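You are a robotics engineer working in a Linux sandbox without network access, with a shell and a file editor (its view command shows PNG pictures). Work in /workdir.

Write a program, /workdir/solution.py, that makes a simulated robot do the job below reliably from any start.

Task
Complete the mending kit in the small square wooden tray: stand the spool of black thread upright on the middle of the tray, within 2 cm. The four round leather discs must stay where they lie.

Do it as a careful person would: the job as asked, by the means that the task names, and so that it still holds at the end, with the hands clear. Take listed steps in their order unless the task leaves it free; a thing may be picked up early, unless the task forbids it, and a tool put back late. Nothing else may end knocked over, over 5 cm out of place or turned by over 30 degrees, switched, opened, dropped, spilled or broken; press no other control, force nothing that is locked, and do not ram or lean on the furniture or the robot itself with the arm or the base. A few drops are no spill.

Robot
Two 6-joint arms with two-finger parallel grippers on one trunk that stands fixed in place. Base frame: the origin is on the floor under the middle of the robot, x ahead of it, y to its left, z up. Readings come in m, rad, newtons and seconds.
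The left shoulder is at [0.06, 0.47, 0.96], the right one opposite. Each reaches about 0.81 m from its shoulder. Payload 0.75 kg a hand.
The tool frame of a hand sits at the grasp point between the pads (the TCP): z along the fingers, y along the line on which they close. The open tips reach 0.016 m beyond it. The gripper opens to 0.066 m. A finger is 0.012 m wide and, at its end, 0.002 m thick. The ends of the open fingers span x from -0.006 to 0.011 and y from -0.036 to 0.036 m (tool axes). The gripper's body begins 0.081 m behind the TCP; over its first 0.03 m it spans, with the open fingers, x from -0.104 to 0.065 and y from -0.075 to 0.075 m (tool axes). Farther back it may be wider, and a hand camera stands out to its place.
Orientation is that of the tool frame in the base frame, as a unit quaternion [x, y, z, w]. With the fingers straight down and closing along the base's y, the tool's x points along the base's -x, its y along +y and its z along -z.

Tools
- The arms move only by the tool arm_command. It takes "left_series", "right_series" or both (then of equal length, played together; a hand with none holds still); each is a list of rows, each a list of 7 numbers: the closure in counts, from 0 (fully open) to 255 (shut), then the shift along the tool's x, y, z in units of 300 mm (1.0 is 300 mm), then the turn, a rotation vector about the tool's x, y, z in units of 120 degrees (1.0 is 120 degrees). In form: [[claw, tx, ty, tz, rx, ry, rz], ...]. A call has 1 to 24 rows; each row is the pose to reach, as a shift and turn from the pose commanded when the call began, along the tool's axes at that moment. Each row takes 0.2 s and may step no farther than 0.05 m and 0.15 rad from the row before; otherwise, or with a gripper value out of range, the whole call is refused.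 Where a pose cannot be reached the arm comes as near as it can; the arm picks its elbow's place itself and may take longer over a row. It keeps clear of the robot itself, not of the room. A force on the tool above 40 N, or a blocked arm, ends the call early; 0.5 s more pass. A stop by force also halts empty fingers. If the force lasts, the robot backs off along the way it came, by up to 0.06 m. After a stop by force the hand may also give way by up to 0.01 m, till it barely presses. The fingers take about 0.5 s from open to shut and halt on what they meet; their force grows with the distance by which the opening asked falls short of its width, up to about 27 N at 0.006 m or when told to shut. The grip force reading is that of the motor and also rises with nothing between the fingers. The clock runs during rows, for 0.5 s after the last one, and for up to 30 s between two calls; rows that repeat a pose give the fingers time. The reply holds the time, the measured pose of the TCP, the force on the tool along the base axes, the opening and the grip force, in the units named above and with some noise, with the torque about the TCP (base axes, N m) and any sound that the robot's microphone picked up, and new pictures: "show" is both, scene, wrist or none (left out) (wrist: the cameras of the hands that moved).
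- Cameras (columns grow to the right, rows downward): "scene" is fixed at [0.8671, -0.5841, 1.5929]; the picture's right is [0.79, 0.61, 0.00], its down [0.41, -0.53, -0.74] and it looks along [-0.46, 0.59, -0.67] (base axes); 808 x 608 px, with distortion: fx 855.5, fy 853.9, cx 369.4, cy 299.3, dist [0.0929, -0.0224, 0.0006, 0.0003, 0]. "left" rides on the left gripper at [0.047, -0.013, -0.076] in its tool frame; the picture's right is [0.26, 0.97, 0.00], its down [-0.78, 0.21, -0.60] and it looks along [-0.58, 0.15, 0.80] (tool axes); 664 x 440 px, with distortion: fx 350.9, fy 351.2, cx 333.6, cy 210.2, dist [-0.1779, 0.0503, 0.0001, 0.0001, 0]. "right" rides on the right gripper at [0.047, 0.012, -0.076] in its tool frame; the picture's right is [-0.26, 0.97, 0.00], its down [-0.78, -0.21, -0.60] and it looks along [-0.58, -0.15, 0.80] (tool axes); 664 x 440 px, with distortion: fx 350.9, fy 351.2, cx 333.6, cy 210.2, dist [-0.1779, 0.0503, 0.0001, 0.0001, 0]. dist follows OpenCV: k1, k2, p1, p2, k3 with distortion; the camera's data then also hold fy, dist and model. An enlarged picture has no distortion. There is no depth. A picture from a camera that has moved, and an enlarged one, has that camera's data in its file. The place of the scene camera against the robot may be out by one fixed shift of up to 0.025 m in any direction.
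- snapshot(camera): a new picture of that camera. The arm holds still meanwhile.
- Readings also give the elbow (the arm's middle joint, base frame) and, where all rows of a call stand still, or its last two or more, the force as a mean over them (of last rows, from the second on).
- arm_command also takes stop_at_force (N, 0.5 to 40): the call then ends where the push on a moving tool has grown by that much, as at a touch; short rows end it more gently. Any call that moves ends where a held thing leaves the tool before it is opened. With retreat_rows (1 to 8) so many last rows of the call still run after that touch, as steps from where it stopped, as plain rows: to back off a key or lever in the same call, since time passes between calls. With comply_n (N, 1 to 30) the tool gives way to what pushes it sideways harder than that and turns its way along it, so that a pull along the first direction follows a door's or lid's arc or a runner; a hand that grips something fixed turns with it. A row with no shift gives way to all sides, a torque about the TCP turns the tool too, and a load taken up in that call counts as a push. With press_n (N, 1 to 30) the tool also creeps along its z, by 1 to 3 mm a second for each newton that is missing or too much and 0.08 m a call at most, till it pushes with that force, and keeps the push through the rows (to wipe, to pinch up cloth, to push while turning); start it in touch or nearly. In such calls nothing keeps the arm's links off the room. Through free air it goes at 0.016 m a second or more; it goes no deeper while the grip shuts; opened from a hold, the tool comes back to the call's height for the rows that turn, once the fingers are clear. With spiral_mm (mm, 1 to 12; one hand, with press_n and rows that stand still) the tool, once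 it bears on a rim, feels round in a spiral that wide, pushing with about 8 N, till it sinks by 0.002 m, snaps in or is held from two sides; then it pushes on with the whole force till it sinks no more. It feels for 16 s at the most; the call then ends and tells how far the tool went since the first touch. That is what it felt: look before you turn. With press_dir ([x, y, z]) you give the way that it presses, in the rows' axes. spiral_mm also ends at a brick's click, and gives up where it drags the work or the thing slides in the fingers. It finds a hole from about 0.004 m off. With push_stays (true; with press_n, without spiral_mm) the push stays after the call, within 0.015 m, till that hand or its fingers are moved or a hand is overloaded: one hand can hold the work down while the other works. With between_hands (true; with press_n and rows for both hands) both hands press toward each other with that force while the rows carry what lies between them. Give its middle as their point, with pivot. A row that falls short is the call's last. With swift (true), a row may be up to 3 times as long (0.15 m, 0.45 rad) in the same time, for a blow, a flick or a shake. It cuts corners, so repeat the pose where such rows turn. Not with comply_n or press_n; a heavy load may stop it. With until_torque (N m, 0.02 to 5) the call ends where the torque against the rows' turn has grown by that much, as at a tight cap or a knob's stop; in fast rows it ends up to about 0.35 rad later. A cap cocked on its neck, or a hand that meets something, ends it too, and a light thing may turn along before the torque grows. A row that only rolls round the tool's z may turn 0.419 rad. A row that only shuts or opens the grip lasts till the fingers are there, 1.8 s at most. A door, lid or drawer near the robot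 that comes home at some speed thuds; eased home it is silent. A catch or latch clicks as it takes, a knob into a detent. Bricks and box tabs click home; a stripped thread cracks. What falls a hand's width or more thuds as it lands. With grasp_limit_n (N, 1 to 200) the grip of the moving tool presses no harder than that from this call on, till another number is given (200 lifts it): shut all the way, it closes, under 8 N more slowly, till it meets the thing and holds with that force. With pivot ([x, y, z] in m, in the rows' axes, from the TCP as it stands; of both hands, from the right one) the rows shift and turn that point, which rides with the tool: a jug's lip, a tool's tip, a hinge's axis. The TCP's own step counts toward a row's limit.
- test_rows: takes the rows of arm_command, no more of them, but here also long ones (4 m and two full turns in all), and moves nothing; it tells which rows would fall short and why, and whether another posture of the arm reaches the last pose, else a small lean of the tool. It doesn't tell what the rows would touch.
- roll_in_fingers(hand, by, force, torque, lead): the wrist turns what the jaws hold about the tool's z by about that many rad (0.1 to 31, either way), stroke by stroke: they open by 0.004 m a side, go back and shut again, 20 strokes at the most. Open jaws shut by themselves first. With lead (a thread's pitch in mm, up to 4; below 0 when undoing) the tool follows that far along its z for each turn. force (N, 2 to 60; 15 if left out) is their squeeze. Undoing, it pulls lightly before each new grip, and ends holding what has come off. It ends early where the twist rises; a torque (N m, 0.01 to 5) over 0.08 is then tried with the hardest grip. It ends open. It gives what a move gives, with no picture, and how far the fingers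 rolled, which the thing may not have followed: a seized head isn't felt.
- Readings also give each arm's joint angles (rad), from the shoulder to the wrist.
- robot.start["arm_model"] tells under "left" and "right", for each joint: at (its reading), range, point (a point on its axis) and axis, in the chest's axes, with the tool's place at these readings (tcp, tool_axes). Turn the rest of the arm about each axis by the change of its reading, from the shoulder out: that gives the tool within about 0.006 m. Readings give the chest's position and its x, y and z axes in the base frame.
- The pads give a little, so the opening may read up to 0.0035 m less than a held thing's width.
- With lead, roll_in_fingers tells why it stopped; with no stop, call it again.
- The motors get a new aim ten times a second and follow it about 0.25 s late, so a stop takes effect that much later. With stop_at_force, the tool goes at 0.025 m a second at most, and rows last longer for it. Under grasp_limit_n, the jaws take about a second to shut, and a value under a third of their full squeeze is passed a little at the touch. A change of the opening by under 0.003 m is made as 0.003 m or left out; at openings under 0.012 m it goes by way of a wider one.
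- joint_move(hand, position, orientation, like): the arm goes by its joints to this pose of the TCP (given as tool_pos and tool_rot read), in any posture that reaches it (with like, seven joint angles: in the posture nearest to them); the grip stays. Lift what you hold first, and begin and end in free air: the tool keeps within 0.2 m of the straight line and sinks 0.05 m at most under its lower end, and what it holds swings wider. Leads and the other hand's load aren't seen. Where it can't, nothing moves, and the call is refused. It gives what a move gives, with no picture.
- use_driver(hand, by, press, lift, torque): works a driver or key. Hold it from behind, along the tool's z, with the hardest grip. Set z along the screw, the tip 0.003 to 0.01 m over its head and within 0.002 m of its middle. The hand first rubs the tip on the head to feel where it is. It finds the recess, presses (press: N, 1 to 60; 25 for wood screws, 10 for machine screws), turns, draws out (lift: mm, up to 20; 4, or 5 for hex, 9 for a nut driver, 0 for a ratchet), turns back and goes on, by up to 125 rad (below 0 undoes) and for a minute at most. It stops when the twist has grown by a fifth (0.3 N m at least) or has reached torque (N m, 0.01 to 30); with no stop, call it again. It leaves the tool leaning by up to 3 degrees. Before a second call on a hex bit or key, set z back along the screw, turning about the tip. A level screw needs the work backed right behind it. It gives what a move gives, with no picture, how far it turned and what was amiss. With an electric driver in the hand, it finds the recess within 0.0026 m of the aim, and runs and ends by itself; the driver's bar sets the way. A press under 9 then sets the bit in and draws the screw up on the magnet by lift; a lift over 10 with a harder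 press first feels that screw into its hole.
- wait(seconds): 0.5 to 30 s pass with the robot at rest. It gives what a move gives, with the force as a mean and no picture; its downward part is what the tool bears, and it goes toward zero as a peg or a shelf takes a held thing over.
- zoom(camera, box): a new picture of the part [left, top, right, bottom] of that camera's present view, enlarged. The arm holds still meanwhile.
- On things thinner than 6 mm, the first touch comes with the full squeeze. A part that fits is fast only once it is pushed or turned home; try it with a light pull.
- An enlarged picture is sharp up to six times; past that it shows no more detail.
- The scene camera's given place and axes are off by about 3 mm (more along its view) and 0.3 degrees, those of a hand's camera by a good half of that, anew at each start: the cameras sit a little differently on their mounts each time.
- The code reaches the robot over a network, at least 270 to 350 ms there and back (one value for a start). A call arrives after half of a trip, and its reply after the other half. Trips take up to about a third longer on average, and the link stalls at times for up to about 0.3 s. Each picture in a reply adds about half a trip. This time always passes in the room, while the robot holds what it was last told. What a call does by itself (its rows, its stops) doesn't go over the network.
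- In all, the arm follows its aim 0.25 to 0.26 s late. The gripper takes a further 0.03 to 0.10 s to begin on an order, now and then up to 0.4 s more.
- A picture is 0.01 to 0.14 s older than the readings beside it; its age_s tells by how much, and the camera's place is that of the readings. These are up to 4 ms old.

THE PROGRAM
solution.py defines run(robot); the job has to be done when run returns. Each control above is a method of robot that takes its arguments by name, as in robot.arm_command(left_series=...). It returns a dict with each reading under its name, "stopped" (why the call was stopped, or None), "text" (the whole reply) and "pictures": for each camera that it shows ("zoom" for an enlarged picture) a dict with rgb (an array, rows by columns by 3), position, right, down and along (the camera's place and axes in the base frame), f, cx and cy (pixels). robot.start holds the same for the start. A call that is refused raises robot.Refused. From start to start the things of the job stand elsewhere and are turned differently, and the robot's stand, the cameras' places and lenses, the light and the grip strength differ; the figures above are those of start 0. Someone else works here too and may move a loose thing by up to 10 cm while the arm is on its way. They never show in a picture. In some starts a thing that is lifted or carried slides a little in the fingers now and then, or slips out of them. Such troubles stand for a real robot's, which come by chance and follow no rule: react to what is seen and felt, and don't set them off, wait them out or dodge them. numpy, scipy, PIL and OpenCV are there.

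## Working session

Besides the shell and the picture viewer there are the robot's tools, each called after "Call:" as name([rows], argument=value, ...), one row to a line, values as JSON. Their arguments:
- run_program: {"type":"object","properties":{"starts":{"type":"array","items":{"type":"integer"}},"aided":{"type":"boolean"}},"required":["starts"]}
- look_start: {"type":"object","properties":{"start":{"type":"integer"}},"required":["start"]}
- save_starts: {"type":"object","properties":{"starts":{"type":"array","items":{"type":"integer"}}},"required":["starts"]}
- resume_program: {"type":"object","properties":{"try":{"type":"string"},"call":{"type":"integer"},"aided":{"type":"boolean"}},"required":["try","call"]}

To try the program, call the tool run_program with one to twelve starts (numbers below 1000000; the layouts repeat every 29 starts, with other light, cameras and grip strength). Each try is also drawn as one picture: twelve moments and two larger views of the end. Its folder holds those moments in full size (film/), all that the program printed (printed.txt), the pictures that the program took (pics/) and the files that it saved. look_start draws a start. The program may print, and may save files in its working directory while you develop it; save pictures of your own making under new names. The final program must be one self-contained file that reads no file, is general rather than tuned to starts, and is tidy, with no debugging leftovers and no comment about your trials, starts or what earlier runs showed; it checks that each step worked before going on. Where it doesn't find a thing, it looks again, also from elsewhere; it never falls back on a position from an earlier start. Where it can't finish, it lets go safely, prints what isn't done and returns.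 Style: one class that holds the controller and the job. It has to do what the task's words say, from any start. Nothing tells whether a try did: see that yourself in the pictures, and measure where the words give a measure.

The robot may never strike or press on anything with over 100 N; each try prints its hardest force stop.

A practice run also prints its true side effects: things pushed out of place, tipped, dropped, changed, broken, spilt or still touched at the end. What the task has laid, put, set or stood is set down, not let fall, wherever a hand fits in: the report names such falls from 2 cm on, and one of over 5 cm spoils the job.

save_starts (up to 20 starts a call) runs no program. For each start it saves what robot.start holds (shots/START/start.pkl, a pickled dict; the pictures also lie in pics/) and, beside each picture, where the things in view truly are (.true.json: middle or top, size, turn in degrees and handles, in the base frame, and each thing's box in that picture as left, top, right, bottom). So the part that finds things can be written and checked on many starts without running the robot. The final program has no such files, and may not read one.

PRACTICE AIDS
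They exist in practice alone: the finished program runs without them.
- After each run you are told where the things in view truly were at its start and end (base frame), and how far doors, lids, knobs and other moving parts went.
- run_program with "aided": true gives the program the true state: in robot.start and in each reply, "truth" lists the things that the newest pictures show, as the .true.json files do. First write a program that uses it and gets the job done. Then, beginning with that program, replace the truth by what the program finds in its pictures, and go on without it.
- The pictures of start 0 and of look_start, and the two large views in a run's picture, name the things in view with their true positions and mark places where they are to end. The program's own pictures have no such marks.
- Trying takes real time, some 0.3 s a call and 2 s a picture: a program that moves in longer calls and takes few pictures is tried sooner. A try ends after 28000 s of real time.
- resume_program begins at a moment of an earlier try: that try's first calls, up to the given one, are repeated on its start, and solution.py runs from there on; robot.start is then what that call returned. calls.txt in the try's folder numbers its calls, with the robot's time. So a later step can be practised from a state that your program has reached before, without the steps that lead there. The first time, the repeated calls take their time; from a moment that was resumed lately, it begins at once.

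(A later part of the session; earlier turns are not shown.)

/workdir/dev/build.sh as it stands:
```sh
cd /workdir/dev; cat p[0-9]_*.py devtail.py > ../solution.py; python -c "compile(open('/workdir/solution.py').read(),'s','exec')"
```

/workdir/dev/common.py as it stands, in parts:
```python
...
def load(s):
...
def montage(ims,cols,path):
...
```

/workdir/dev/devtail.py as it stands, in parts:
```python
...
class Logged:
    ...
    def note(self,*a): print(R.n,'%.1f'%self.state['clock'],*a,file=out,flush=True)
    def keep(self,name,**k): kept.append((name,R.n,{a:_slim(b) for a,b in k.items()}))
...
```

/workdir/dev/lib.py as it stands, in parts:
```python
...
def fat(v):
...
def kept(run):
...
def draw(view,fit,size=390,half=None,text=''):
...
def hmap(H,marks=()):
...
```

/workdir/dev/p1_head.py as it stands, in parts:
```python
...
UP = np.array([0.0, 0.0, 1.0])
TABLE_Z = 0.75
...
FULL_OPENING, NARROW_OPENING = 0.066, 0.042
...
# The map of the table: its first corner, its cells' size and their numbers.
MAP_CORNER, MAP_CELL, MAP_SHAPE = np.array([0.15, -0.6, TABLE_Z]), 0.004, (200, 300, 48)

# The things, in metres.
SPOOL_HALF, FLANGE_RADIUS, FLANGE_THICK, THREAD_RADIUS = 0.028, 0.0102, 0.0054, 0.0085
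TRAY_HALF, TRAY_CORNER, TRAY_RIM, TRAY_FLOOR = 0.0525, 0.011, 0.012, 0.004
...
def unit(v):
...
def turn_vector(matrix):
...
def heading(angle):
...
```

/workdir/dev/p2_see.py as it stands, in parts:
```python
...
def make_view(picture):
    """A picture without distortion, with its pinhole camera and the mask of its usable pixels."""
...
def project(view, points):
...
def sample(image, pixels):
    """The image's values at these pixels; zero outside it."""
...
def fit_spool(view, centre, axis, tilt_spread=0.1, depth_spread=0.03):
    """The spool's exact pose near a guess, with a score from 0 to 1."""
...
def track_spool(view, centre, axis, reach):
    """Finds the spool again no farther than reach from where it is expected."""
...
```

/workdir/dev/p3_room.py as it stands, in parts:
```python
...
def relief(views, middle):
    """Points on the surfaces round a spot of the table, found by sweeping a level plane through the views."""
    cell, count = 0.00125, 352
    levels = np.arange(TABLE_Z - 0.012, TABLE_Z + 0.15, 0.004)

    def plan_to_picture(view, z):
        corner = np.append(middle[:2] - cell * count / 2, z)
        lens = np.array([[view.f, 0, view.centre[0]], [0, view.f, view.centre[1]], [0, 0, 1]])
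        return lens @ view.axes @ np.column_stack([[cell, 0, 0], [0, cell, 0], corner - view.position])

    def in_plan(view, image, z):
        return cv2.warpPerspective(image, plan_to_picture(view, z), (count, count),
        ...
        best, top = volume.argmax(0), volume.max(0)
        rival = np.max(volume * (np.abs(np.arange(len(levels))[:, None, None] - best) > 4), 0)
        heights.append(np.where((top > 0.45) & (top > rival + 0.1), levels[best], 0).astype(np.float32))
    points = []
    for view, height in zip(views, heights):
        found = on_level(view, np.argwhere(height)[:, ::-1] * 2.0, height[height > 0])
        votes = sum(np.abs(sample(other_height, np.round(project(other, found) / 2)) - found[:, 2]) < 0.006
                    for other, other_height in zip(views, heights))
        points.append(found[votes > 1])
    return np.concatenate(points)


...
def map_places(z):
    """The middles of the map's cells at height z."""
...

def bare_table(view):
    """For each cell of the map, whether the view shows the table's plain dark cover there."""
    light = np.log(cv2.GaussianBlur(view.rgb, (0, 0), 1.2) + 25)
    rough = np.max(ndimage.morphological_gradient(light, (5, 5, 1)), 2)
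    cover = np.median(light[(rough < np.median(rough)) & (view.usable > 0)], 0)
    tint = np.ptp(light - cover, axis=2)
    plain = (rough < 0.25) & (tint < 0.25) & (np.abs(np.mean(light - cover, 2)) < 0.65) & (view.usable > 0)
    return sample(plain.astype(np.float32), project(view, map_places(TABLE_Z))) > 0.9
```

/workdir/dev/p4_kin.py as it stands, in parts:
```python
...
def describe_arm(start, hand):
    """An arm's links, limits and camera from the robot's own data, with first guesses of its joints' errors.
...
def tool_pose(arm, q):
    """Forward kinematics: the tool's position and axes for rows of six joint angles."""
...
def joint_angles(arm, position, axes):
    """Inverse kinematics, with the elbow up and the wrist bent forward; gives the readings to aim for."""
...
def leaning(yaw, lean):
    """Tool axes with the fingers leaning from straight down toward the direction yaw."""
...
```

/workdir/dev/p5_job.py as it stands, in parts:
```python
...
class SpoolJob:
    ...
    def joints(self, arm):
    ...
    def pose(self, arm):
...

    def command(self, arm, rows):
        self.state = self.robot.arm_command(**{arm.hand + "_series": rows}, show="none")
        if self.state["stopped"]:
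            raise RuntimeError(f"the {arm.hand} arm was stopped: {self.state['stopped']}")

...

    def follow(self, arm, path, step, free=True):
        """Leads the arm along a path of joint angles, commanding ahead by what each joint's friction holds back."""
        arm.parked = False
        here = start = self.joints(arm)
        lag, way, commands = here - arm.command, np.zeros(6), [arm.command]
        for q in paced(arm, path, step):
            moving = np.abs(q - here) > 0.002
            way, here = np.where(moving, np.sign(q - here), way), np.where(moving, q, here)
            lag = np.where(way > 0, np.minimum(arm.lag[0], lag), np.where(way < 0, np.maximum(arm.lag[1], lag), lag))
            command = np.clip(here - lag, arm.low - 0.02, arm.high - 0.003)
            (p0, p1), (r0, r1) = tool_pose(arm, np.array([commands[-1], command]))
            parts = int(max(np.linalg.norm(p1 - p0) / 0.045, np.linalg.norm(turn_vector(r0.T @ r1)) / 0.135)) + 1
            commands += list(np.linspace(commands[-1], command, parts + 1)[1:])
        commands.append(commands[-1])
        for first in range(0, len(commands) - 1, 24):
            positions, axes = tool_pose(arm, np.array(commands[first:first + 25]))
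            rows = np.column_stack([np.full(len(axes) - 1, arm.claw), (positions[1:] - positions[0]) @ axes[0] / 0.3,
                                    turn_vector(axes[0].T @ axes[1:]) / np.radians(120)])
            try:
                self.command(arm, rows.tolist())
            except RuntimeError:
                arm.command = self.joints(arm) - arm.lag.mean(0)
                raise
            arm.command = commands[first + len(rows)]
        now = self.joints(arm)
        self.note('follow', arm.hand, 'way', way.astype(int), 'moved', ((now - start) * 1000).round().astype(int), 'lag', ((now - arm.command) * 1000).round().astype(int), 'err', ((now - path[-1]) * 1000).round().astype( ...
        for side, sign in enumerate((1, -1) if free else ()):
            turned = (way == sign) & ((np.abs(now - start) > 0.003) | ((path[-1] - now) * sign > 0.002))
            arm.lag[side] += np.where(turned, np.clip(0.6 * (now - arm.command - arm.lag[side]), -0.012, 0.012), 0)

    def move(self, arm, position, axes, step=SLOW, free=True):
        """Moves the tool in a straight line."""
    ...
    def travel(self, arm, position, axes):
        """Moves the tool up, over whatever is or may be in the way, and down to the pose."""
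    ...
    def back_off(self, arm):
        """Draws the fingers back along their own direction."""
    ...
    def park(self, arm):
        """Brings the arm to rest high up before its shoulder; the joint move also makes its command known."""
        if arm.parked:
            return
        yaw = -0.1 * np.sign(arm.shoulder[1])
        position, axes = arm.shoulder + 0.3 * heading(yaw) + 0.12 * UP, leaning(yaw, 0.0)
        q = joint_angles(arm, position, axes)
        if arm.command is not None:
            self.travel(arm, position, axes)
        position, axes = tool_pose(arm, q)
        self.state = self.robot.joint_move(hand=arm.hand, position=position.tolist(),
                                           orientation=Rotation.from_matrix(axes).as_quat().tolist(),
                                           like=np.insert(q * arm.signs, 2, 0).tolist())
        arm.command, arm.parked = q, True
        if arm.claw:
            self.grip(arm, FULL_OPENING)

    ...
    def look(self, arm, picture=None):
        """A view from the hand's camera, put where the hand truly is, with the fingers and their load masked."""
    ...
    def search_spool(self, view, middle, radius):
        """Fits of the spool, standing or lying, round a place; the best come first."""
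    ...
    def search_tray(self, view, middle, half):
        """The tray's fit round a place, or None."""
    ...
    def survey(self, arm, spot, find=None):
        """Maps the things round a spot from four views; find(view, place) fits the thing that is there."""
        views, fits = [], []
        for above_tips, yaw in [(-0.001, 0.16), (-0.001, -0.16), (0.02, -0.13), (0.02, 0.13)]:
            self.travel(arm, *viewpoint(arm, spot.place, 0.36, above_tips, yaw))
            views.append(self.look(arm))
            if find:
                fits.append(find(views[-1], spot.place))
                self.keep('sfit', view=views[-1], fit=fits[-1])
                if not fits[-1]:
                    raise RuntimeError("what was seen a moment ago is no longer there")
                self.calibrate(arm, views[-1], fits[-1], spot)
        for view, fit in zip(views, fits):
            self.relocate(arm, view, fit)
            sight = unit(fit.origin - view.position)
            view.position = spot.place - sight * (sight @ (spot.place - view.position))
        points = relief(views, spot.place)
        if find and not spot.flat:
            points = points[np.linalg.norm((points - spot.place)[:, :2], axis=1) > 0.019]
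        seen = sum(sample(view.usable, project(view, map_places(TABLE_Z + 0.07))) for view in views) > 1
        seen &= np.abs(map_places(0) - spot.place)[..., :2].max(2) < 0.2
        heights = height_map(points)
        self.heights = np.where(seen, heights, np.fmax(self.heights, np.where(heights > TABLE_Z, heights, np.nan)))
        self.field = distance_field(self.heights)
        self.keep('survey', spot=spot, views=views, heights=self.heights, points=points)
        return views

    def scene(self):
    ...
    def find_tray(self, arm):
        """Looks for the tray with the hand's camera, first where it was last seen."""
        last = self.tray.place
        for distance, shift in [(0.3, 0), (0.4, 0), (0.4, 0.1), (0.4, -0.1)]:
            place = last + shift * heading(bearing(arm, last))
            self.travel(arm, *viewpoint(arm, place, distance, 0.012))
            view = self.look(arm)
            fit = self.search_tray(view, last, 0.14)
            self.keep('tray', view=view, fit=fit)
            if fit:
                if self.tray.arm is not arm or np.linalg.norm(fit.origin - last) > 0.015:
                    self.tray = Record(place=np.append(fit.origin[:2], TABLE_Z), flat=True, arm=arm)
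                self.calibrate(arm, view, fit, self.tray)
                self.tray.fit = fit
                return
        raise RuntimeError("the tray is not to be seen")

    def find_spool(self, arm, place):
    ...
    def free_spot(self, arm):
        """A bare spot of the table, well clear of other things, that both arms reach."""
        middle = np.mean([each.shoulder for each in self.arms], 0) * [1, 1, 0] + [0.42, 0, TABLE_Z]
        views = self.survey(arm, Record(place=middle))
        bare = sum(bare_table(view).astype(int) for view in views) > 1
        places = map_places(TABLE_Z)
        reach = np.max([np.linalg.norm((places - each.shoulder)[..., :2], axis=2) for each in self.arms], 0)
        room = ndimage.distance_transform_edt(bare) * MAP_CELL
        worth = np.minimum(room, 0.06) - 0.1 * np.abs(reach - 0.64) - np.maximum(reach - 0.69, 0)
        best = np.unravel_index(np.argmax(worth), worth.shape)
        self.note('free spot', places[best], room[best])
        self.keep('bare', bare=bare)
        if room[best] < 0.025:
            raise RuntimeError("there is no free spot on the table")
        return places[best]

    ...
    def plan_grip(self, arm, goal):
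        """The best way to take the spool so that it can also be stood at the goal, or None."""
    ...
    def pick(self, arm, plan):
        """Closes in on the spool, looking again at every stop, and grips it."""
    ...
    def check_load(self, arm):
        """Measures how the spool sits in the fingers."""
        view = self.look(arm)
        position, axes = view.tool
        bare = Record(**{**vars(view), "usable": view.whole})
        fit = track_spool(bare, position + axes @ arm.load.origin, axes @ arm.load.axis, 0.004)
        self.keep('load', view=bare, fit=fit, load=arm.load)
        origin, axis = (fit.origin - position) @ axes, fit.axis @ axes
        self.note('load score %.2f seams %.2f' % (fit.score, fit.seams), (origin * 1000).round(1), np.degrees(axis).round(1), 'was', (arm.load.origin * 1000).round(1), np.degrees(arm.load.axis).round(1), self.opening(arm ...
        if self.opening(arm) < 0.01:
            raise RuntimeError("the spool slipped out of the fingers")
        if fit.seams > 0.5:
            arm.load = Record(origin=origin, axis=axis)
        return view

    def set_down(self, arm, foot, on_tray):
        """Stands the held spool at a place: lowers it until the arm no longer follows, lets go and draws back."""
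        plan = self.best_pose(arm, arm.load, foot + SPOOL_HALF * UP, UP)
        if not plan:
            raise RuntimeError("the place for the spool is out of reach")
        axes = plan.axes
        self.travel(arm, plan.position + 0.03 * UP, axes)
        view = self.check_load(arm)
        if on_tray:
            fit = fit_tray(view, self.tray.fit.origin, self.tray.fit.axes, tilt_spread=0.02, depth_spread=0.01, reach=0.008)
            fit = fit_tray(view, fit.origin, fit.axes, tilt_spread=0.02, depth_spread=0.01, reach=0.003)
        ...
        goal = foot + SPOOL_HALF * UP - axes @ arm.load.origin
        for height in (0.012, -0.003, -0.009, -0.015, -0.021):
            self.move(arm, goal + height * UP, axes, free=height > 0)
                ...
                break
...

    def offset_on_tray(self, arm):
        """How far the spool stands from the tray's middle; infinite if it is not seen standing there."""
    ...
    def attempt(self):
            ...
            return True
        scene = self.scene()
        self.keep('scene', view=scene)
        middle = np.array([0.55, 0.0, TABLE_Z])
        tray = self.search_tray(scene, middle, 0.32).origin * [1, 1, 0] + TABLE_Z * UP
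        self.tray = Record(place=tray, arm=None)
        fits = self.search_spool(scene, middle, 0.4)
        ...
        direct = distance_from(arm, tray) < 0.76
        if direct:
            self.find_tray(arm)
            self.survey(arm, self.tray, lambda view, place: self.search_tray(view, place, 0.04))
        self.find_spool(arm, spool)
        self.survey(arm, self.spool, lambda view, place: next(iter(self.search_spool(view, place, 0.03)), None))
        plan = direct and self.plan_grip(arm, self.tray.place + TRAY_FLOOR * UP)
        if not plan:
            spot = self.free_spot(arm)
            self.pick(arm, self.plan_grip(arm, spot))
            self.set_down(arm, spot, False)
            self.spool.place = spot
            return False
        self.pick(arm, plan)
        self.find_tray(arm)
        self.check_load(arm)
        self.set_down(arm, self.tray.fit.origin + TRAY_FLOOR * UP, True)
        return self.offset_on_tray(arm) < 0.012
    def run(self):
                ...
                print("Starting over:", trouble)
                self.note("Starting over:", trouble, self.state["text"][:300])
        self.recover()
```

Call:
run_program(starts=[1,5,7,9,14,25], aided=true)

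```text
start 1: the program ran to its end; ended at 140 s after 76 calls; force stops 0; side effects: spool black tipped; spool black on the floor; spool black was dropped, not set down; thread spool was let fall 64 cm into its place; picture: runs/010_start1/film.png
truly, at the start (base frame, m): thread spool middle [0.646, 0.152, 0.778], turned -115.0 degrees; wooden tray top [0.67, -0.166, 0.754], turned -68.0 degrees; wool needle middle [0.513, 0.074, 0.751], turned -157.0 degrees; leather disc middle [0.635, -0.15, 0.756], turned -68.0 degrees; yarn skein middle [0.596, 0.114, 0.77]; fringed eye patch middle [0.437, 0.336, 0.752], its own corners [[0.393, 0.217, 0.752], [0.568, 0.32, 0.752], [0.495, 0.446, 0.752], [0.306, 0.363, 0.752]], 100% lying open; leather disc middle [0.655, -0.201, 0.756], turned -68.0 degrees; crochet hook middle [0.58, 0.206, 0.752], turned 166.0 degrees; wooden tray middle [0.67, -0.166, 0.756], turned -68.0 degrees; leather disc middle [0.685, -0.131, 0.756], turned -68.0 degrees; leather disc middle [0.705, -0.181, 0.756], turned -68.0 degrees; banded yarn skein middle [0.676, 0.047, 0.774]
truly, at the end (base frame, m): thread spool middle [0.365, -0.069, 0.01], turned 134.0 degrees; wooden tray top [0.67, -0.166, 0.754], turned -68.0 degrees; fringed eye patch middle [0.437, 0.336, 0.752], its own corners [[0.393, 0.217, 0.752], [0.568, 0.32, 0.752], [0.495, 0.446, 0.752], [0.306, 0.363, 0.752]], 100% lying open; fringe trim middle [0.54, 0.6, 0.764]
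Starting over: maximum recursion depth exceeded
Starting over: maximum recursion depth exceeded

start 5: the program ran to its end; ended at 90 s after 47 calls; force stops 0; side effects: none; picture: runs/010_start5/film.png
truly, at the start (base frame, m): thread spool middle [0.67, -0.134, 0.778], turned 171.0 degrees; wooden tray top [0.48, 0.073, 0.754], turned -79.0 degrees; leather disc middle [0.448, 0.094, 0.756], turned -79.0 degrees; leather disc middle [0.459, 0.041, 0.756], turned -79.0 degrees; wooden tray middle [0.48, 0.073, 0.756], turned -79.0 degrees; leather disc middle [0.501, 0.105, 0.756], turned -79.0 degrees; leather disc middle [0.512, 0.052, 0.756], turned -79.0 degrees; yarn end middle [0.488, -0.092, 0.751]; satin band middle [0.572, -0.471, 0.77], its own corners [[0.561, -0.415, 0.789], [0.557, -0.508, 0.789], [0.587, -0.517, 0.75], [0.58, -0.429, 0.789]], 26% lying open
truly, at the end (base frame, m): thread spool middle [0.67, -0.134, 0.778], turned 171.0 degrees; wooden tray top [0.48, 0.073, 0.754], turned -79.0 degrees; satin band middle [0.572, -0.471, 0.77], its own corners [[0.561, -0.415, 0.789], [0.557, -0.508, 0.789], [0.587, -0.517, 0.75], [0.58, -0.429, 0.789]], 26% lying open; satin band middle [0.602, -0.452, 0.77], its own corners [[0.587, -0.409, 0.75], [0.589, -0.488, 0.789], [0.621, -0.493, 0.789], [0.618, -0.417, 0.789]], 29% lying open; clear lid middle [0.578, -0.304, 0.752], turned 85.0 degrees; clear box middle [0.655, -0.35, 0.79], turned 96.0 degrees; masked display head middle [0.716, -0.562, 0.91], turned -90.0 degrees; crochet spike middle [0.643, -0.341, 0.763]; thread end middle [0.659, -0.224, 0.835]
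Starting over: maximum recursion depth exceeded
Starting over: maximum recursion depth exceeded
Starting over: maximum recursion depth exceeded

start 7: the program ran to its end; ended at 4 s after 3 calls; force stops 0; side effects: none; picture: runs/010_start7/film.png
truly, at the start (base frame, m): thread spool middle [0.577, 0.112, 0.778], turned -46.0 degrees; wooden tray top [0.419, -0.016, 0.754], turned 159.0 degrees; leather disc middle [0.384, -0.032, 0.756], turned 159.0 degrees; leather disc middle [0.435, -0.051, 0.756], turned 159.0 degrees; wooden tray middle [0.419, -0.016, 0.756], turned 159.0 degrees; leather disc middle [0.404, 0.019, 0.756], turned 159.0 degrees; leather disc middle [0.454, -0.001, 0.756], turned 159.0 degrees; yarn end middle [0.551, -0.074, 0.751]; banded yarn skein middle [0.613, 0.031, 0.774]; part-used yarn skein middle [0.642, -0.045, 0.769]; wool needle middle [0.639, 0.194, 0.751], turned 113.0 degrees; yarn skein middle [0.68, 0.111, 0.77]; yarn tangle middle [0.706, -0.015, 0.762]
truly, at the end (base frame, m): wooden tray top [0.419, -0.016, 0.754], turned 159.0 degrees
 line 1035, in run
    try: SpoolJob(R).run()
         ~~~~~~~~~~~~~~~^^
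  File "solution.py", line 1009, in run
    if self.attempt():
       ~~~~~~~~~~~~^^
  File "solution.py", line 981, in attempt
    tray = self.search_tray(scene, middle, 0.32).origin * [1, 1, 0] + TABLE_Z * UP
           ^^^^^^^^^^^^^^^^^^^^^^^^^^^^^^^^^^^^^^^^^^^^
AttributeError: 'NoneType' object has no attribute 'origin'

start 9: the program ran to its end; ended at 88 s after 47 calls; force stops 0; side effects: none; picture: runs/010_start9/film.png
truly, at the start (base frame, m): thread spool middle [0.576, -0.216, 0.778], turned -126.0 degrees; wooden tray top [0.469, 0.069, 0.754], turned -88.0 degrees; leather disc middle [0.441, 0.095, 0.756], turned -88.0 degrees; leather disc middle [0.443, 0.041, 0.756], turned -88.0 degrees; wooden tray middle [0.469, 0.069, 0.756], turned -88.0 degrees; leather disc middle [0.495, 0.097, 0.756], turned -88.0 degrees; leather disc middle [0.497, 0.043, 0.756], turned -88.0 degrees; sewing needle middle [0.633, -0.216, 0.845], turned 130.0 degrees; yarn end middle [0.488, -0.092, 0.751]; sewing needle middle [0.635, -0.197, 0.842], turned 130.0 degrees; steel pin middle [0.643, -0.226, 0.845], turned 130.0 degrees; steel pin middle [0.646, -0.229, 0.845], turned 130.0 degrees; steel pin middle [0.649, -0.224, 0.842], turned 130.0 degrees; part-used yarn skein middle [0.572, -0.136, 0.769]; steel pin middle [0.651, -0.23, 0.84], turned 130.0 degrees; thread end middle [0.659, -0.224, 0.835]
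truly, at the end (base frame, m): thread spool middle [0.576, -0.216, 0.778], turned -126.0 degrees; wooden tray top [0.469, 0.069, 0.754], turned -88.0 degrees; satin band middle [0.572, -0.471, 0.77], its own corners [[0.561, -0.415, 0.789], [0.557, -0.508, 0.789], [0.587, -0.517, 0.75], [0.58, -0.429, 0.789]], 26% lying open; satin band middle [0.602, -0.452, 0.77], its own corners [[0.587, -0.409, 0.75], [0.589, -0.488, 0.789], [0.621, -0.493, 0.789], [0.618, -0.417, 0.789]], 29% lying open; clear lid middle [0.578, -0.304, 0.752], turned 85.0 degrees; clear box middle [0.655, -0.35, 0.79], turned 96.0 degrees; masked display head middle [0.716, -0.562, 0.91], turned -90.0 degrees; steel pin middle [0.643, -0.226, 0.845], turned 130.0 degrees; sewing needle middle [0.633, -0.216, 0.845], turned 130.0 degrees; steel pin middle [0.646, -0.229, 0.845], turned 130.0 degrees; steel pin middle [0.651, -0.23, 0.84], turned 130.0 degrees; steel pin middle [0.649, -0.224, 0.842], turned 130.0 degrees
Starting over: maximum recursion depth exceeded
Starting over: maximum recursion depth exceeded
Starting over: maximum recursion depth exceeded

start 14: the program ran to its end; ended at 82 s after 47 calls; force stops 0; side effects: none; picture: runs/010_start14/film.png
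truly, at the start (base frame, m): thread spool middle [0.653, -0.123, 0.778], turned 134.0 degrees; wooden tray top [0.432, -0.023, 0.754], turned -70.0 degrees; yarn end middle [0.481, -0.215, 0.751]; leather disc middle [0.416, -0.058, 0.756], turned -70.0 degrees; banded yarn skein middle [0.542, -0.111, 0.774]; leather disc middle [0.397, -0.007, 0.756], turned -70.0 degrees; part-used yarn skein middle [0.571, -0.187, 0.769]; leather disc middle [0.467, -0.039, 0.756], turned -70.0 degrees; leather disc middle [0.448, 0.011, 0.756], turned -70.0 degrees; wooden tray middle [0.432, -0.023, 0.756], turned -70.0 degrees; sewing needle middle [0.66, -0.185, 0.842], turned 175.0 degrees; sewing needle middle [0.671, -0.2, 0.845], turned 175.0 degrees; steel pin middle [0.685, -0.2, 0.845], turned 175.0 degrees; steel pin middle [0.69, -0.2, 0.845], turned 175.0 degrees; yarn tangle middle [0.635, -0.157, 0.762]; wool needle middle [0.569, 0.053, 0.751], turned 113.0 degrees
truly, at the end (base frame, m): thread spool middle [0.653, -0.123, 0.778], turned 134.0 degrees; wooden tray top [0.432, -0.023, 0.754], turned -70.0 degrees; yarn end middle [0.481, -0.215, 0.751]
Starting over: maximum recursion depth exceeded
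Starting over: maximum recursion depth exceeded
Starting over: maximum recursion depth exceeded

start 25: the program ran to its end; ended at 85 s after 47 calls; force stops 0; side effects: none; picture: runs/010_start25/film.png
truly, at the start (base frame, m): thread spool middle [0.653, -0.195, 0.778], turned -32.0 degrees; wooden tray top [0.469, 0.026, 0.754], turned 51.0 degrees; leather disc middle [0.431, 0.022, 0.756], turned 51.0 degrees; leather disc middle [0.465, 0.064, 0.756], turned 51.0 degrees; wooden tray middle [0.469, 0.026, 0.756], turned 51.0 degrees; leather disc middle [0.473, -0.012, 0.756], turned 51.0 degrees; leather disc middle [0.507, 0.03, 0.756], turned 51.0 degrees; yarn end middle [0.516, -0.18, 0.751]; wool needle middle [0.604, 0.088, 0.751], turned 113.0 degrees; banded yarn skein middle [0.578, -0.075, 0.774]; yarn skein middle [0.645, 0.005, 0.77]; part-used yarn skein middle [0.606, -0.152, 0.769]; sewing needle middle [0.695, -0.15, 0.842], turned 175.0 degrees; sewing needle middle [0.707, -0.165, 0.845], turned 175.0 degrees; steel pin middle [0.721, -0.165, 0.845], turned 175.0 degrees; steel pin middle [0.725, -0.165, 0.845], turned 175.0 degrees
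truly, at the end (base frame, m): thread spool middle [0.653, -0.195, 0.778], turned -32.0 degrees; wooden tray top [0.469, 0.026, 0.754], turned 51.0 degrees
Starting over: maximum recursion depth exceeded
Starting over: maximum recursion depth exceeded
Starting over: maximum recursion depth exceeded
```

```bash
cd /workdir/runs; grep -v "follow\|travel level\|calibrate" 010_start1/notes.txt | cut -c1-200 | head -40; head -1 010_start7/notes.txt; ls 010_start7/pics
```

```text
3 3.6 search_tray 0.79 0.77 [ 0.672 -0.168  0.75 ]
21 31.7 free spot [ 0.334 -0.108  0.75 ] 0.05556977595779922
21 31.7 plan left lean 30.0 | gap 0.006 room 0.016 yaw 7 | gap 0.074 room 0.031 yaw -1
24 39.0 miss [-2.4 -4.8 62.2] seams 0.88
26 41.9 miss [ 4.6  1.5 35.3] seams 0.88
28 45.0 miss [-1.4  1.8 -0.8] seams 0.84
29 47.4 grip 0.0148 23.9
30 47.4 load score 0.36 seams 0.48 [10.5 -1.5  9.9] [-28.3   0.2 -49.8] was [11.   0.  16.9] [-28.4  -0.  -49.8] 0.0148
33 56.8 load score 0.07 seams 0.72 [11.5 -0.8 14. ] [-28.4  -0.2 -49.8] was [11.   0.  16.9] [-28.4  -0.  -49.8] 0.0148
34 59.5 foot [-0.7  0.2 12. ]
35 61.4 foot [-0.7 -0.  -5. ]
36 63.0 foot [ 1.4 -0.3 -8.5]
37 64.7 foot [  2.5  -1.7 -12.1]
38 66.6 foot [ -2.1   2.3 -24.9]
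47 85.5 search_tray 0.79 0.77 [ 0.672 -0.168  0.749]
49 91.4 search_tray 0.75 0.73 [ 0.666 -0.165  0.754]
51 94.2 search_tray 0.76 0.75 [ 0.67  -0.157  0.753]
53 97.0 search_tray 0.78 0.76 [ 0.671 -0.158  0.752]
55 99.5 search_tray 0.78 0.75 [ 0.672 -0.162  0.752]
57 102.1 search_tray 0.77 0.74 [ 0.672 -0.164  0.752]
57 102.1 Starting over: maximum recursion depth exceeded clock: 102.1
left_tool_pos: [0.3553, 0.4464, 1.0749]
left_tool_rot: [0.064, 0.998, 0.016, -0.014]
left_force: [-1.7, 0.7, -1.1]
left_moment: [-0.02, -0.14, -0.02]
left_grip_width: 0.0658
left_grasp_force: 0.2
left_joint angles: [0.101, -0.188, 0.0, 1.731, -0.031, 1.628, -0.028]
left_elbow: [0.0619, 
62 112.8 search_tray 0.79 0.77 [ 0.672 -0.168  0.75 ]
64 118.5 search_tray 0.76 0.74 [ 0.671 -0.164  0.751]
66 121.4 search_tray 0.76 0.76 [ 0.672 -0.164  0.751]
68 124.1 search_tray 0.78 0.76 [ 0.67  -0.16   0.752]
70 126.7 search_tray 0.78 0.75 [ 0.671 -0.162  0.753]
72 129.2 search_tray 0.77 0.75 [ 0.672 -0.164  0.752]
72 129.2 Starting over: maximum recursion depth exceeded clock: 129.2
left_tool_pos: [0.3554, 0.446, 1.0742]
left_tool_rot: [0.064, 0.998, 0.016, -0.016]
left_force: [-2.1, -0.1, 0.5]
left_moment: [0.02, 0.0, -0.02]
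3 3.5 search_tray 0.52 0.10 [0.597 0.248 0.741]
000_left.json
000_left.png
000_right.json
000_right.png
000_scene.json
000_scene.png
003_scene.json
003_scene.png
```

View /workdir/runs/010_start1/film.png

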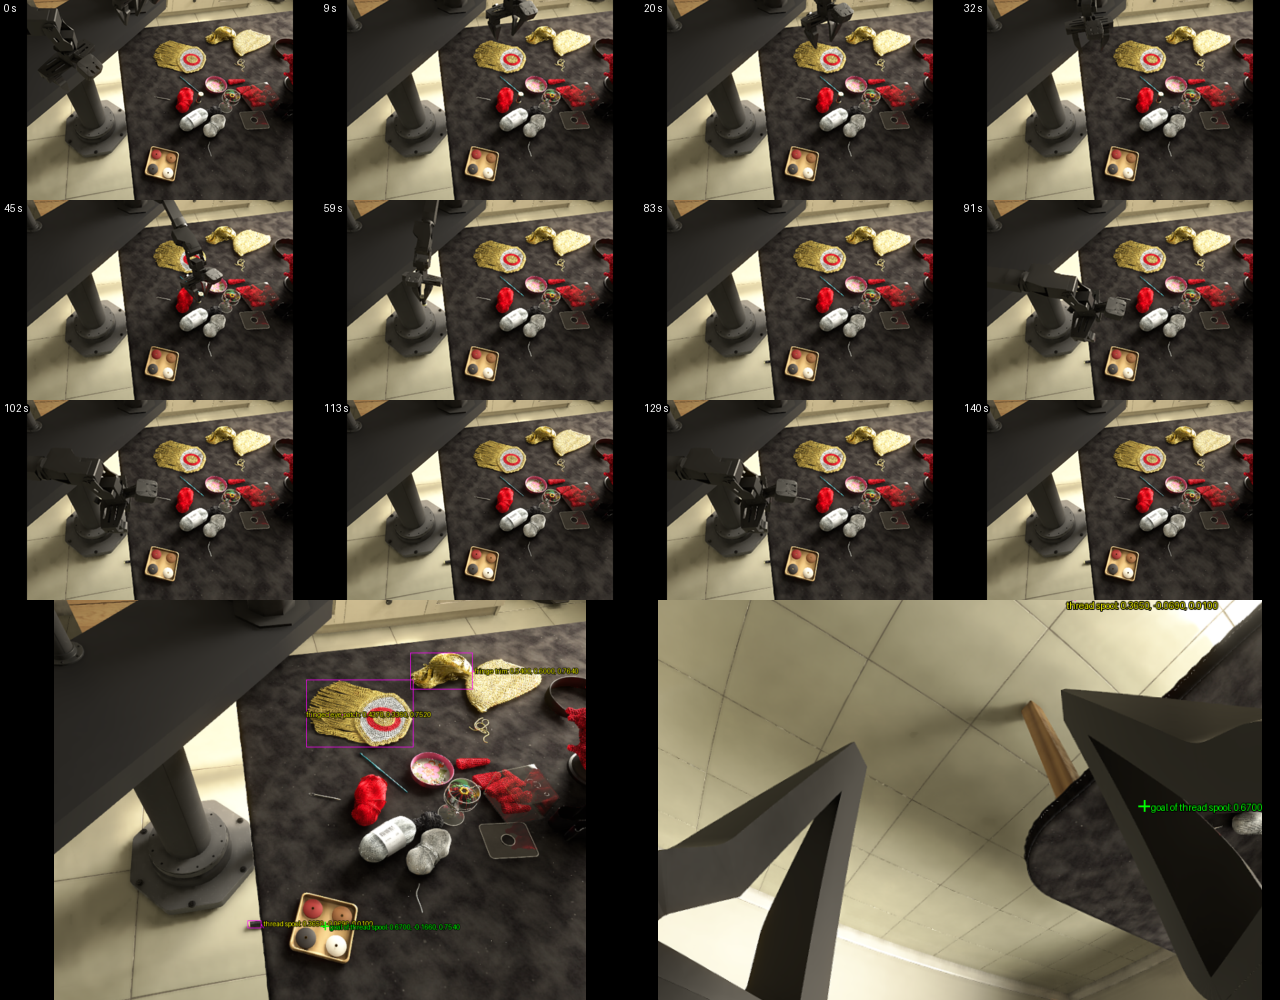

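```bash
cd /workdir/dev; cat > t_x.py <<'E'
from lib import *
K=kept('010_start1')
ims=[cv2.resize(cv2.imread('../runs/010_start7/pics/003_scene.png')[...,::-1],(518,390))]
S=[d for n,i,d in K if n=='survey']
for d in S[:2]:
    for v in d['views'][::2]: ims.append(cv2.resize(fat(v).rgb.astype(np.uint8),(518,368)))
ims.append(hmap(S[1]['heights'],[S[0]['spot'].place])[5:395,41:559])
for n,i,d in K:
    if n=='load': ims.append(draw(d['view'],d['fit'],text=str(i)))
b=[d for n,i,d in K if n=='bare'][0]['bare']; ims.append(hmap(np.where(b,.8,np.nan))[5:395,41:559])
montage(ims,3,'m.png')
E
python t_x.py
```

```text
(no output)
```

View /workdir/dev/m.png

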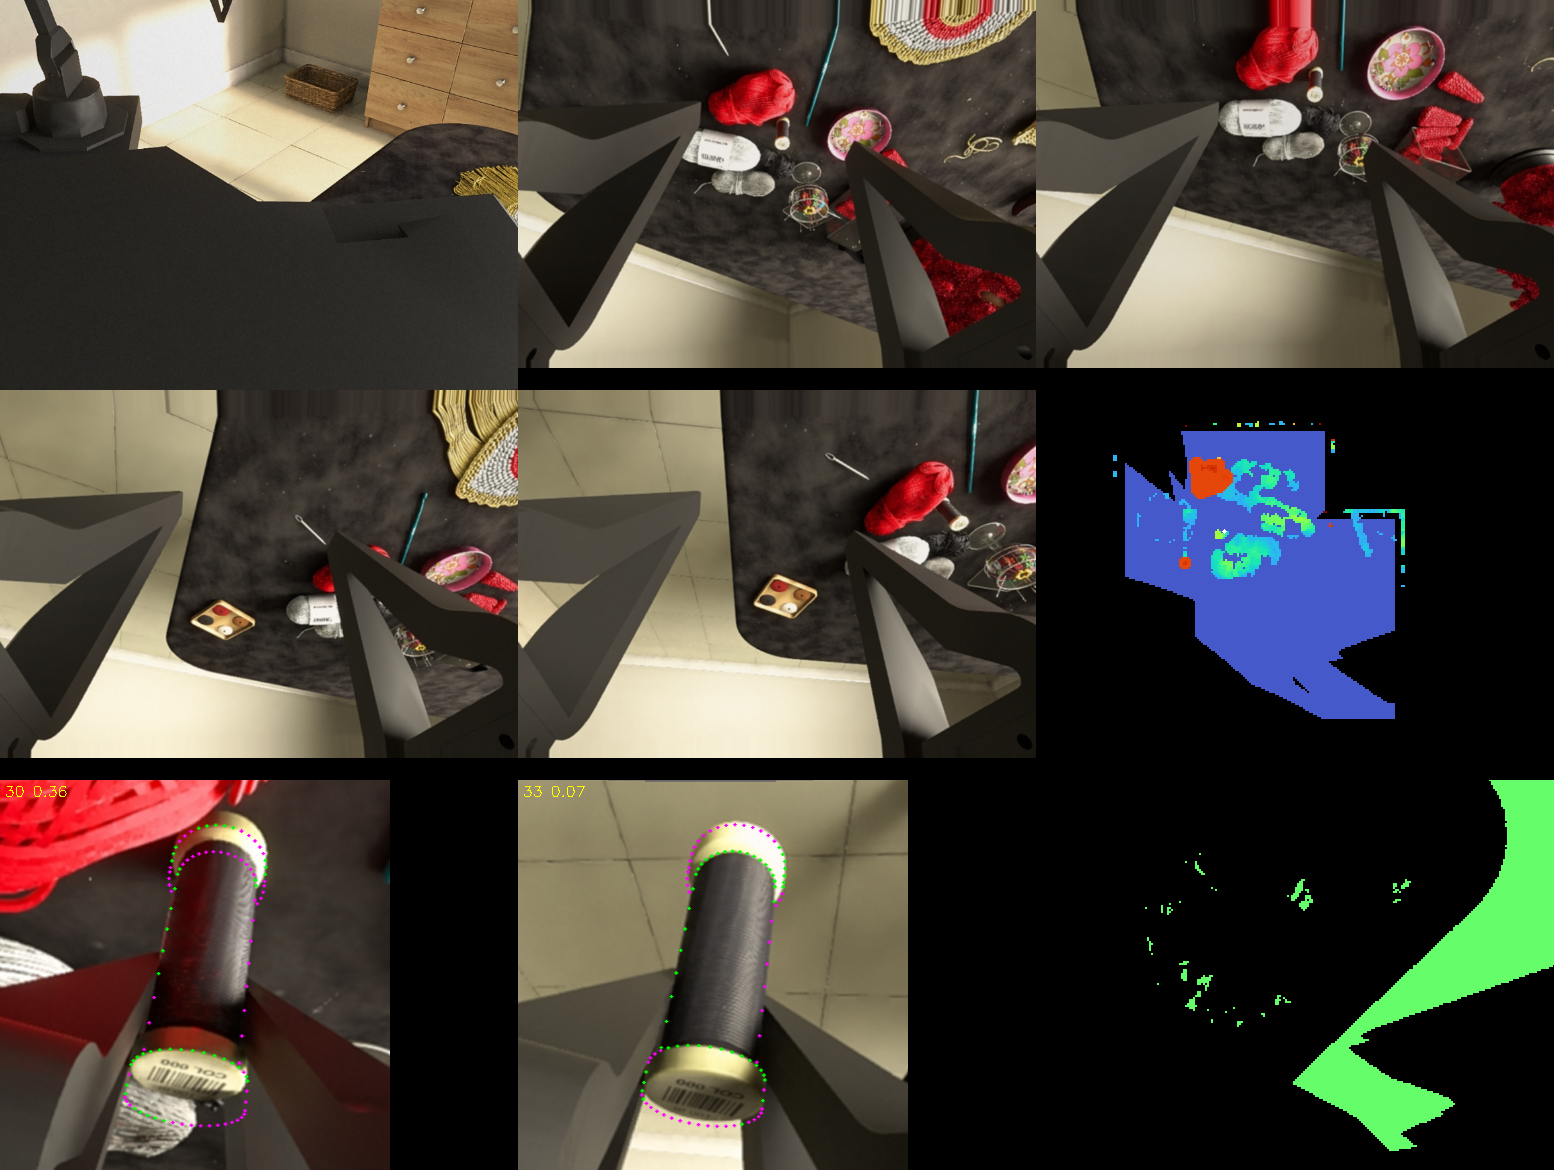

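```bash
cd /workdir/dev; cat >> p4_kin.py <<'E'
def resting_angles(arm, camera):
    """Joint angles that keep the arm high up, on its own side and out of the camera's view of the table."""
    yaws = np.sign(arm.shoulder[1]) * np.arange(-0.1, 1.21, 0.1)
    q = joint_angles(arm, arm.shoulder + 0.28 * heading(yaws) + 0.12 * UP, np.array([leaning(yaw, 0.0) for yaw in yaws]))
    tips = tool_pose(arm, q)[0]
    elbows = arm.shoulder + arm.upper * Rotation.from_euler("ZY", q[:, :2] + [0, arm.crook]).apply(UP)
    links = np.concatenate([np.linspace(a, tips + arm.wrist * UP, 6) for a in (elbows, tips)]) - camera
    sights = unit(map_places(TABLE_Z)[50:151:10, 80:221:10].reshape(-1, 3) - camera)
    hidden = np.linalg.norm(np.cross(links[:, :, None], sights), axis=-1).min(0) < 0.1
    return q[np.argmin(hidden.mean(1) + 0.02 * np.abs(yaws))]


E
cat > t_park.py <<'E'
from lib import *
for s in range(0,40):
    d,t=load(s); cam=np.array(d['pictures']['scene']['position']); o=[]
    for h in('left','right'):
        arm=describe_arm(d,h); o.append((resting_angles(arm,cam)[0].round(1).item(),round(d[h+'_joint angles'][0]*arm.signs[0].item(),1)))
    print(s,cam.round(2),o,end=' | ' if s%2==0 else '\n')
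E
python t_park.py
```

```text
0 [ 0.87 -0.58  1.59] [(0.0, -0.9), (0.0, -0.8)] | 1 [ 0.78 -0.4   1.52] [(0.0, -0.9), (0.0, 0.7)]
2 [0.91 0.69 1.59] [(0.0, -0.7), (0.0, 0.9)] | 3 [0.85 0.9  1.45] [(0.0, 0.7), (0.0, 0.8)]
4 [0.79 0.22 1.49] [(0.0, -1.1), (0.0, 0.7)] | 5 [0.97 0.07 1.56] [(0.0, -1.0), (0.0, -0.8)]
6 [1.01 0.12 1.73] [(0.0, 0.8), (0.0, 0.9)] | 7 [ 0.32 -0.52  1.34] [(0.0, -0.6), (-0.6, 0.9)]
8 [ 0.89 -0.17  1.45] [(0.0, -0.9), (0.0, 0.7)] | 9 [0.91 0.13 1.41] [(0.0, -0.9), (0.0, 0.7)]
10 [ 0.86 -0.23  1.49] [(0.0, -1.0), (0.0, 0.9)] | 11 [ 0.19 -0.82  1.62] [(0.0, -0.9), (-1.1, -0.8)]
12 [ 0.8  -0.39  1.48] [(0.0, -1.1), (0.0, 0.5)] | 13 [0.82 0.38 1.47] [(0.0, -0.9), (0.0, 0.9)]
14 [0.74 0.49 1.27] [(0.0, -0.9), (0.0, 0.7)] | 15 [ 0.97 -0.43  1.64] [(0.0, -0.9), (0.0, -0.8)]
16 [ 0.92 -0.23  1.4 ] [(0.0, -0.9), (0.0, 0.9)] | 17 [1.03 0.58 1.61] [(0.0, -0.5), (0.0, 0.9)]
18 [ 0.99 -0.8   1.54] [(0.0, -0.7), (0.0, 1.1)] | 19 [ 0.83 -0.46  1.37] [(0.0, -0.9), (0.0, 0.7)]
20 [0.96 0.16 1.32] [(0.0, -0.9), (0.0, 0.9)] | 21 [0.99 0.22 1.3 ] [(0.0, -0.9), (0.0, 0.7)]
22 [ 0.75 -0.39  1.47] [(0.0, -0.9), (0.0, 0.3)] | 23 [1.05 0.06 1.33] [(0.0, -1.0), (0.0, 0.7)]
24 [0.81 0.41 1.48] [(0.0, -0.9), (0.0, 0.9)] | 25 [ 0.92 -0.51  1.27] [(0.0, -0.9), (0.0, 0.7)]
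26 [1.   0.08 1.35] [(0.0, -0.9), (0.0, 0.7)] | 27 [0.99 0.15 1.51] [(0.0, -0.9), (0.0, -0.8)]
28 [ 0.88 -0.21  1.49] [(0.0, -0.9), (0.0, 0.9)] | 29 [ 0.82 -0.39  1.35] [(0.0, -0.9), (0.0, 0.7)]
30 [0.62 0.63 1.32] [(0.0, -0.9), (0.0, 0.9)] | 31 [ 0.57 -0.44  1.45] [(0.0, -0.7), (0.0, 0.9)]
32 [0.68 0.51 1.43] [(0.0, -0.9), (0.0, 0.9)] | 33 [ 0.99 -0.34  1.33] [(0.0, -1.0), (0.0, 0.4)]
34 [ 0.89 -0.1   1.51] [(0.0, -0.8), (0.0, 0.8)] | 35 [ 1.35 -0.39  1.69] [(0.0, 0.8), (0.0, 0.7)]
36 [ 0.72 -0.29  1.44] [(0.0, -0.7), (0.0, 1.1)] | 37 [0.69 0.31 1.48] [(0.0, -0.9), (0.0, 0.7)]
38 [0.86 0.12 1.44] [(0.0, -0.9), (0.0, 0.6)] | 39 [0.72 0.45 1.37] [(0.0, -1.0), (0.0, 0.7)]
```

```bash
cd /workdir/dev; python - <<'E'
s=open('p4_kin.py').read()
s=s.replace("np.arange(-0.1, 1.21, 0.1)","np.arange(0, 0.91, 0.1)")
open('p4_kin.py','w').write(s)

s=open('p3_room.py').read()
s=s.replace('''        points.append(found[votes > 1])
''','''        points.append(found[(votes > 1) & (np.abs(found - middle)[:, :2].max(1) < SURVEY_HALF)])
''')
s=s.replace('''    cell, count = 0.00125, 352
''','''    cell = 0.00125
    count = int(2 * (SURVEY_HALF + 0.02) / cell)
''')
a=s.index('def bare_table')
s=s[:a]+'''def bare_table(view):
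    """For each cell of the map: 1 where the view shows the table's plain dark cover, -1 something else, 0 nothing."""
    light = np.log(cv2.GaussianBlur(view.rgb, (0, 0), 1.2) + 25)
    rough = np.max(ndimage.morphological_gradient(light, (5, 5, 1)), 2)
    pixels = project(view, map_places(TABLE_Z))
    light, rough, seen = sample(light, pixels), sample(rough, pixels), sample(view.usable, pixels) > 0
    darker = seen & (light.mean(2) <= np.percentile(light.mean(2)[seen], 40))
    apart = light - np.median(light[darker], 0)
    return seen * np.where((rough < 0.25) & (np.ptp(apart, axis=2) < 0.2) & (np.abs(apart.mean(2)) < 0.55), 1, -1)


'''
open('p3_room.py','w').write(s)

s=open('p1_head.py').read()
s=s.replace("0.004, (200, 300, 48)\n","0.004, (200, 300, 48)\nSURVEY_HALF = 0.19\n")
open('p1_head.py','w').write(s)

s=open('p5_job.py').read()
s=s.replace("[..., :2].max(2) < 0.2\n","[..., :2].max(2) < SURVEY_HALF\n")
a=s.index('        yaw = -0.1 * np.sign'); b=s.index('        self.state = self.robot.joint_move')
s=s[:a]+'''        q = resting_angles(arm, np.array(self.robot.start["pictures"]["scene"]["position"]))
        if arm.command is not None:
            self.travel(arm, *tool_pose(arm, q + arm.offset))
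        position, axes = tool_pose(arm, q)
'''+s[b:]
s=s.replace("self.tray.arm is not arm","self.tray.hand != arm.hand").replace("flat=True, arm=arm","flat=True, hand=arm.hand").replace("arm=None","hand=None")

a=s.index('        for first in range(0, len(commands)'); b=s.index('        now = self.joints(arm)')
s=s[:a]+'        self.send(arm, commands)\n'+s[b:]
s=s.replace('''            command = np.clip(here - lag, arm.low - 0.02, arm.high - 0.003)
            (p0, p1), (r0, r1) = tool_pose(arm, np.array([commands[-1], command]))
            parts = int(max(np.linalg.norm(p1 - p0) / 0.045, np.linalg.norm(turn_vector(r0.T @ r1)) / 0.135)) + 1
            commands += list(np.linspace(commands[-1], command, parts + 1)[1:])
        commands.append(commands[-1])
''','''            commands.append(here - lag)
''').replace("np.zeros(6), [arm.command]","np.zeros(6), []")
a=s.index('    def command(self'); b=s.index('    def follow(')
s=s[:a]+'''    def send(self, arm, commands):
        """Commands rows of joint angles, as steps of the tool that the robot accepts."""
        steps = [arm.command]
        for q in np.clip(commands + commands[-1:], arm.low - 0.02, arm.high - 0.003):
            (p0, p1), (r0, r1) = tool_pose(arm, np.array([steps[-1], q]))
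            parts = int(max(np.linalg.norm(p1 - p0) / 0.045, np.linalg.norm(turn_vector(r0.T @ r1)) / 0.135)) + 1
            steps += list(np.linspace(steps[-1], q, parts + 1)[1:])
        for first in range(0, len(steps) - 1, 24):
            positions, axes = tool_pose(arm, np.array(steps[first:first + 25]))
            rows = np.column_stack([np.full(len(axes) - 1, arm.claw), (positions[1:] - positions[0]) @ axes[0] / 0.3,
                                    turn_vector(axes[0].T @ axes[1:]) / np.radians(120)])
            self.state = self.robot.arm_command(**{arm.hand + "_series": rows.tolist()}, show="none")
            if self.state["stopped"]:
                arm.command = self.joints(arm) - arm.lag.mean(0)
                raise RuntimeError(f"the {arm.hand} arm was stopped: {self.state['stopped']}")
            arm.command = steps[first + len(rows)]

    def grip(self, arm, opening):
        arm.claw = int(round(255 * (1 - opening / FULL_OPENING)))
        self.send(arm, [arm.command] * 3)

'''+s[b:]

a=s.index('        for height in (0.012'); b=s.index('    def offset_on_tray')
s=s[:a]+'''        self.move(arm, goal + 0.012 * UP, axes)
        for depth in (0.003, 0.009, 0.015, 0.021, 0.027):
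            self.move(arm, goal - depth * UP, axes, free=False)
            position, facing = self.pose(arm)
            self.note('foot', depth, ((position + facing @ (arm.load.origin - SPOOL_HALF * arm.load.axis) - foot) * 1000).round(1))
            if depth > 0.005 and position[2] > goal[2] - depth + 0.006:
                break
        else:
            raise RuntimeError("the spool met nothing to stand on")
        self.send(arm, [self.joints(arm) - 0.75 * arm.lag.mean(0)])
        self.keep('fit', view=self.look(arm), fit=None)
        arm.load = None
        self.grip(arm, NARROW_OPENING)
        self.note('released', ((self.pose(arm)[0] - position) * 1000).round(1))
        self.back_off(arm)

'''+s[b:]

s=s.replace('''        fit = track_spool(bare, position + axes @ arm.load.origin, axes @ arm.load.axis, 0.004)
''','''        fit = fit_spool(bare, position + axes @ arm.load.origin, axes @ arm.load.axis, 0.05, 0.002)
''')
s=s.replace('''        views = self.survey(arm, Record(place=middle))
        bare = sum(bare_table(view).astype(int) for view in views) > 1
''','''        views = self.survey(arm, Record(place=middle))
        votes = np.array([bare_table(view) for view in views])
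        bare = (votes.sum(0) > 1) & (bare_table(self.overview) >= 0)
''').replace("[0.42, 0, TABLE_Z]","[0.46, 0, TABLE_Z]")
s=s.replace("self.keep('bare', bare=bare)","self.keep('bare', bare=bare, votes=votes, scene=bare_table(self.overview))")
s=s.replace('''        scene = self.scene()
''','''        scene = self.overview = self.scene() if self.tray else make_view(self.robot.start["pictures"]["scene"])
''')
a=s.index('        if direct:\n'); b=s.index('        self.pick(arm, plan)\n')
s=s[:a]+'''        self.find_spool(arm, spool)
        if direct:
            self.find_tray(arm)
            self.survey(arm, self.tray, lambda view, place: self.search_tray(view, place, 0.04))
        goal = self.tray.place + TRAY_FLOOR * UP if direct else self.free_spot(arm)
        self.survey(arm, self.spool, lambda view, place: next(iter(self.search_spool(view, place, 0.03)), None))
        plan = self.plan_grip(arm, goal)
        if not direct:
            self.pick(arm, plan)
            self.set_down(arm, goal, False)
            self.spool.place = goal
            return False
'''+s[b:]
s=s.replace('self.state["text"][:300])','self.state["text"][-200:].replace("\\n"," "))')
open('p5_job.py','w').write(s)
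E
sh build.sh
```

```text
(no output)
```

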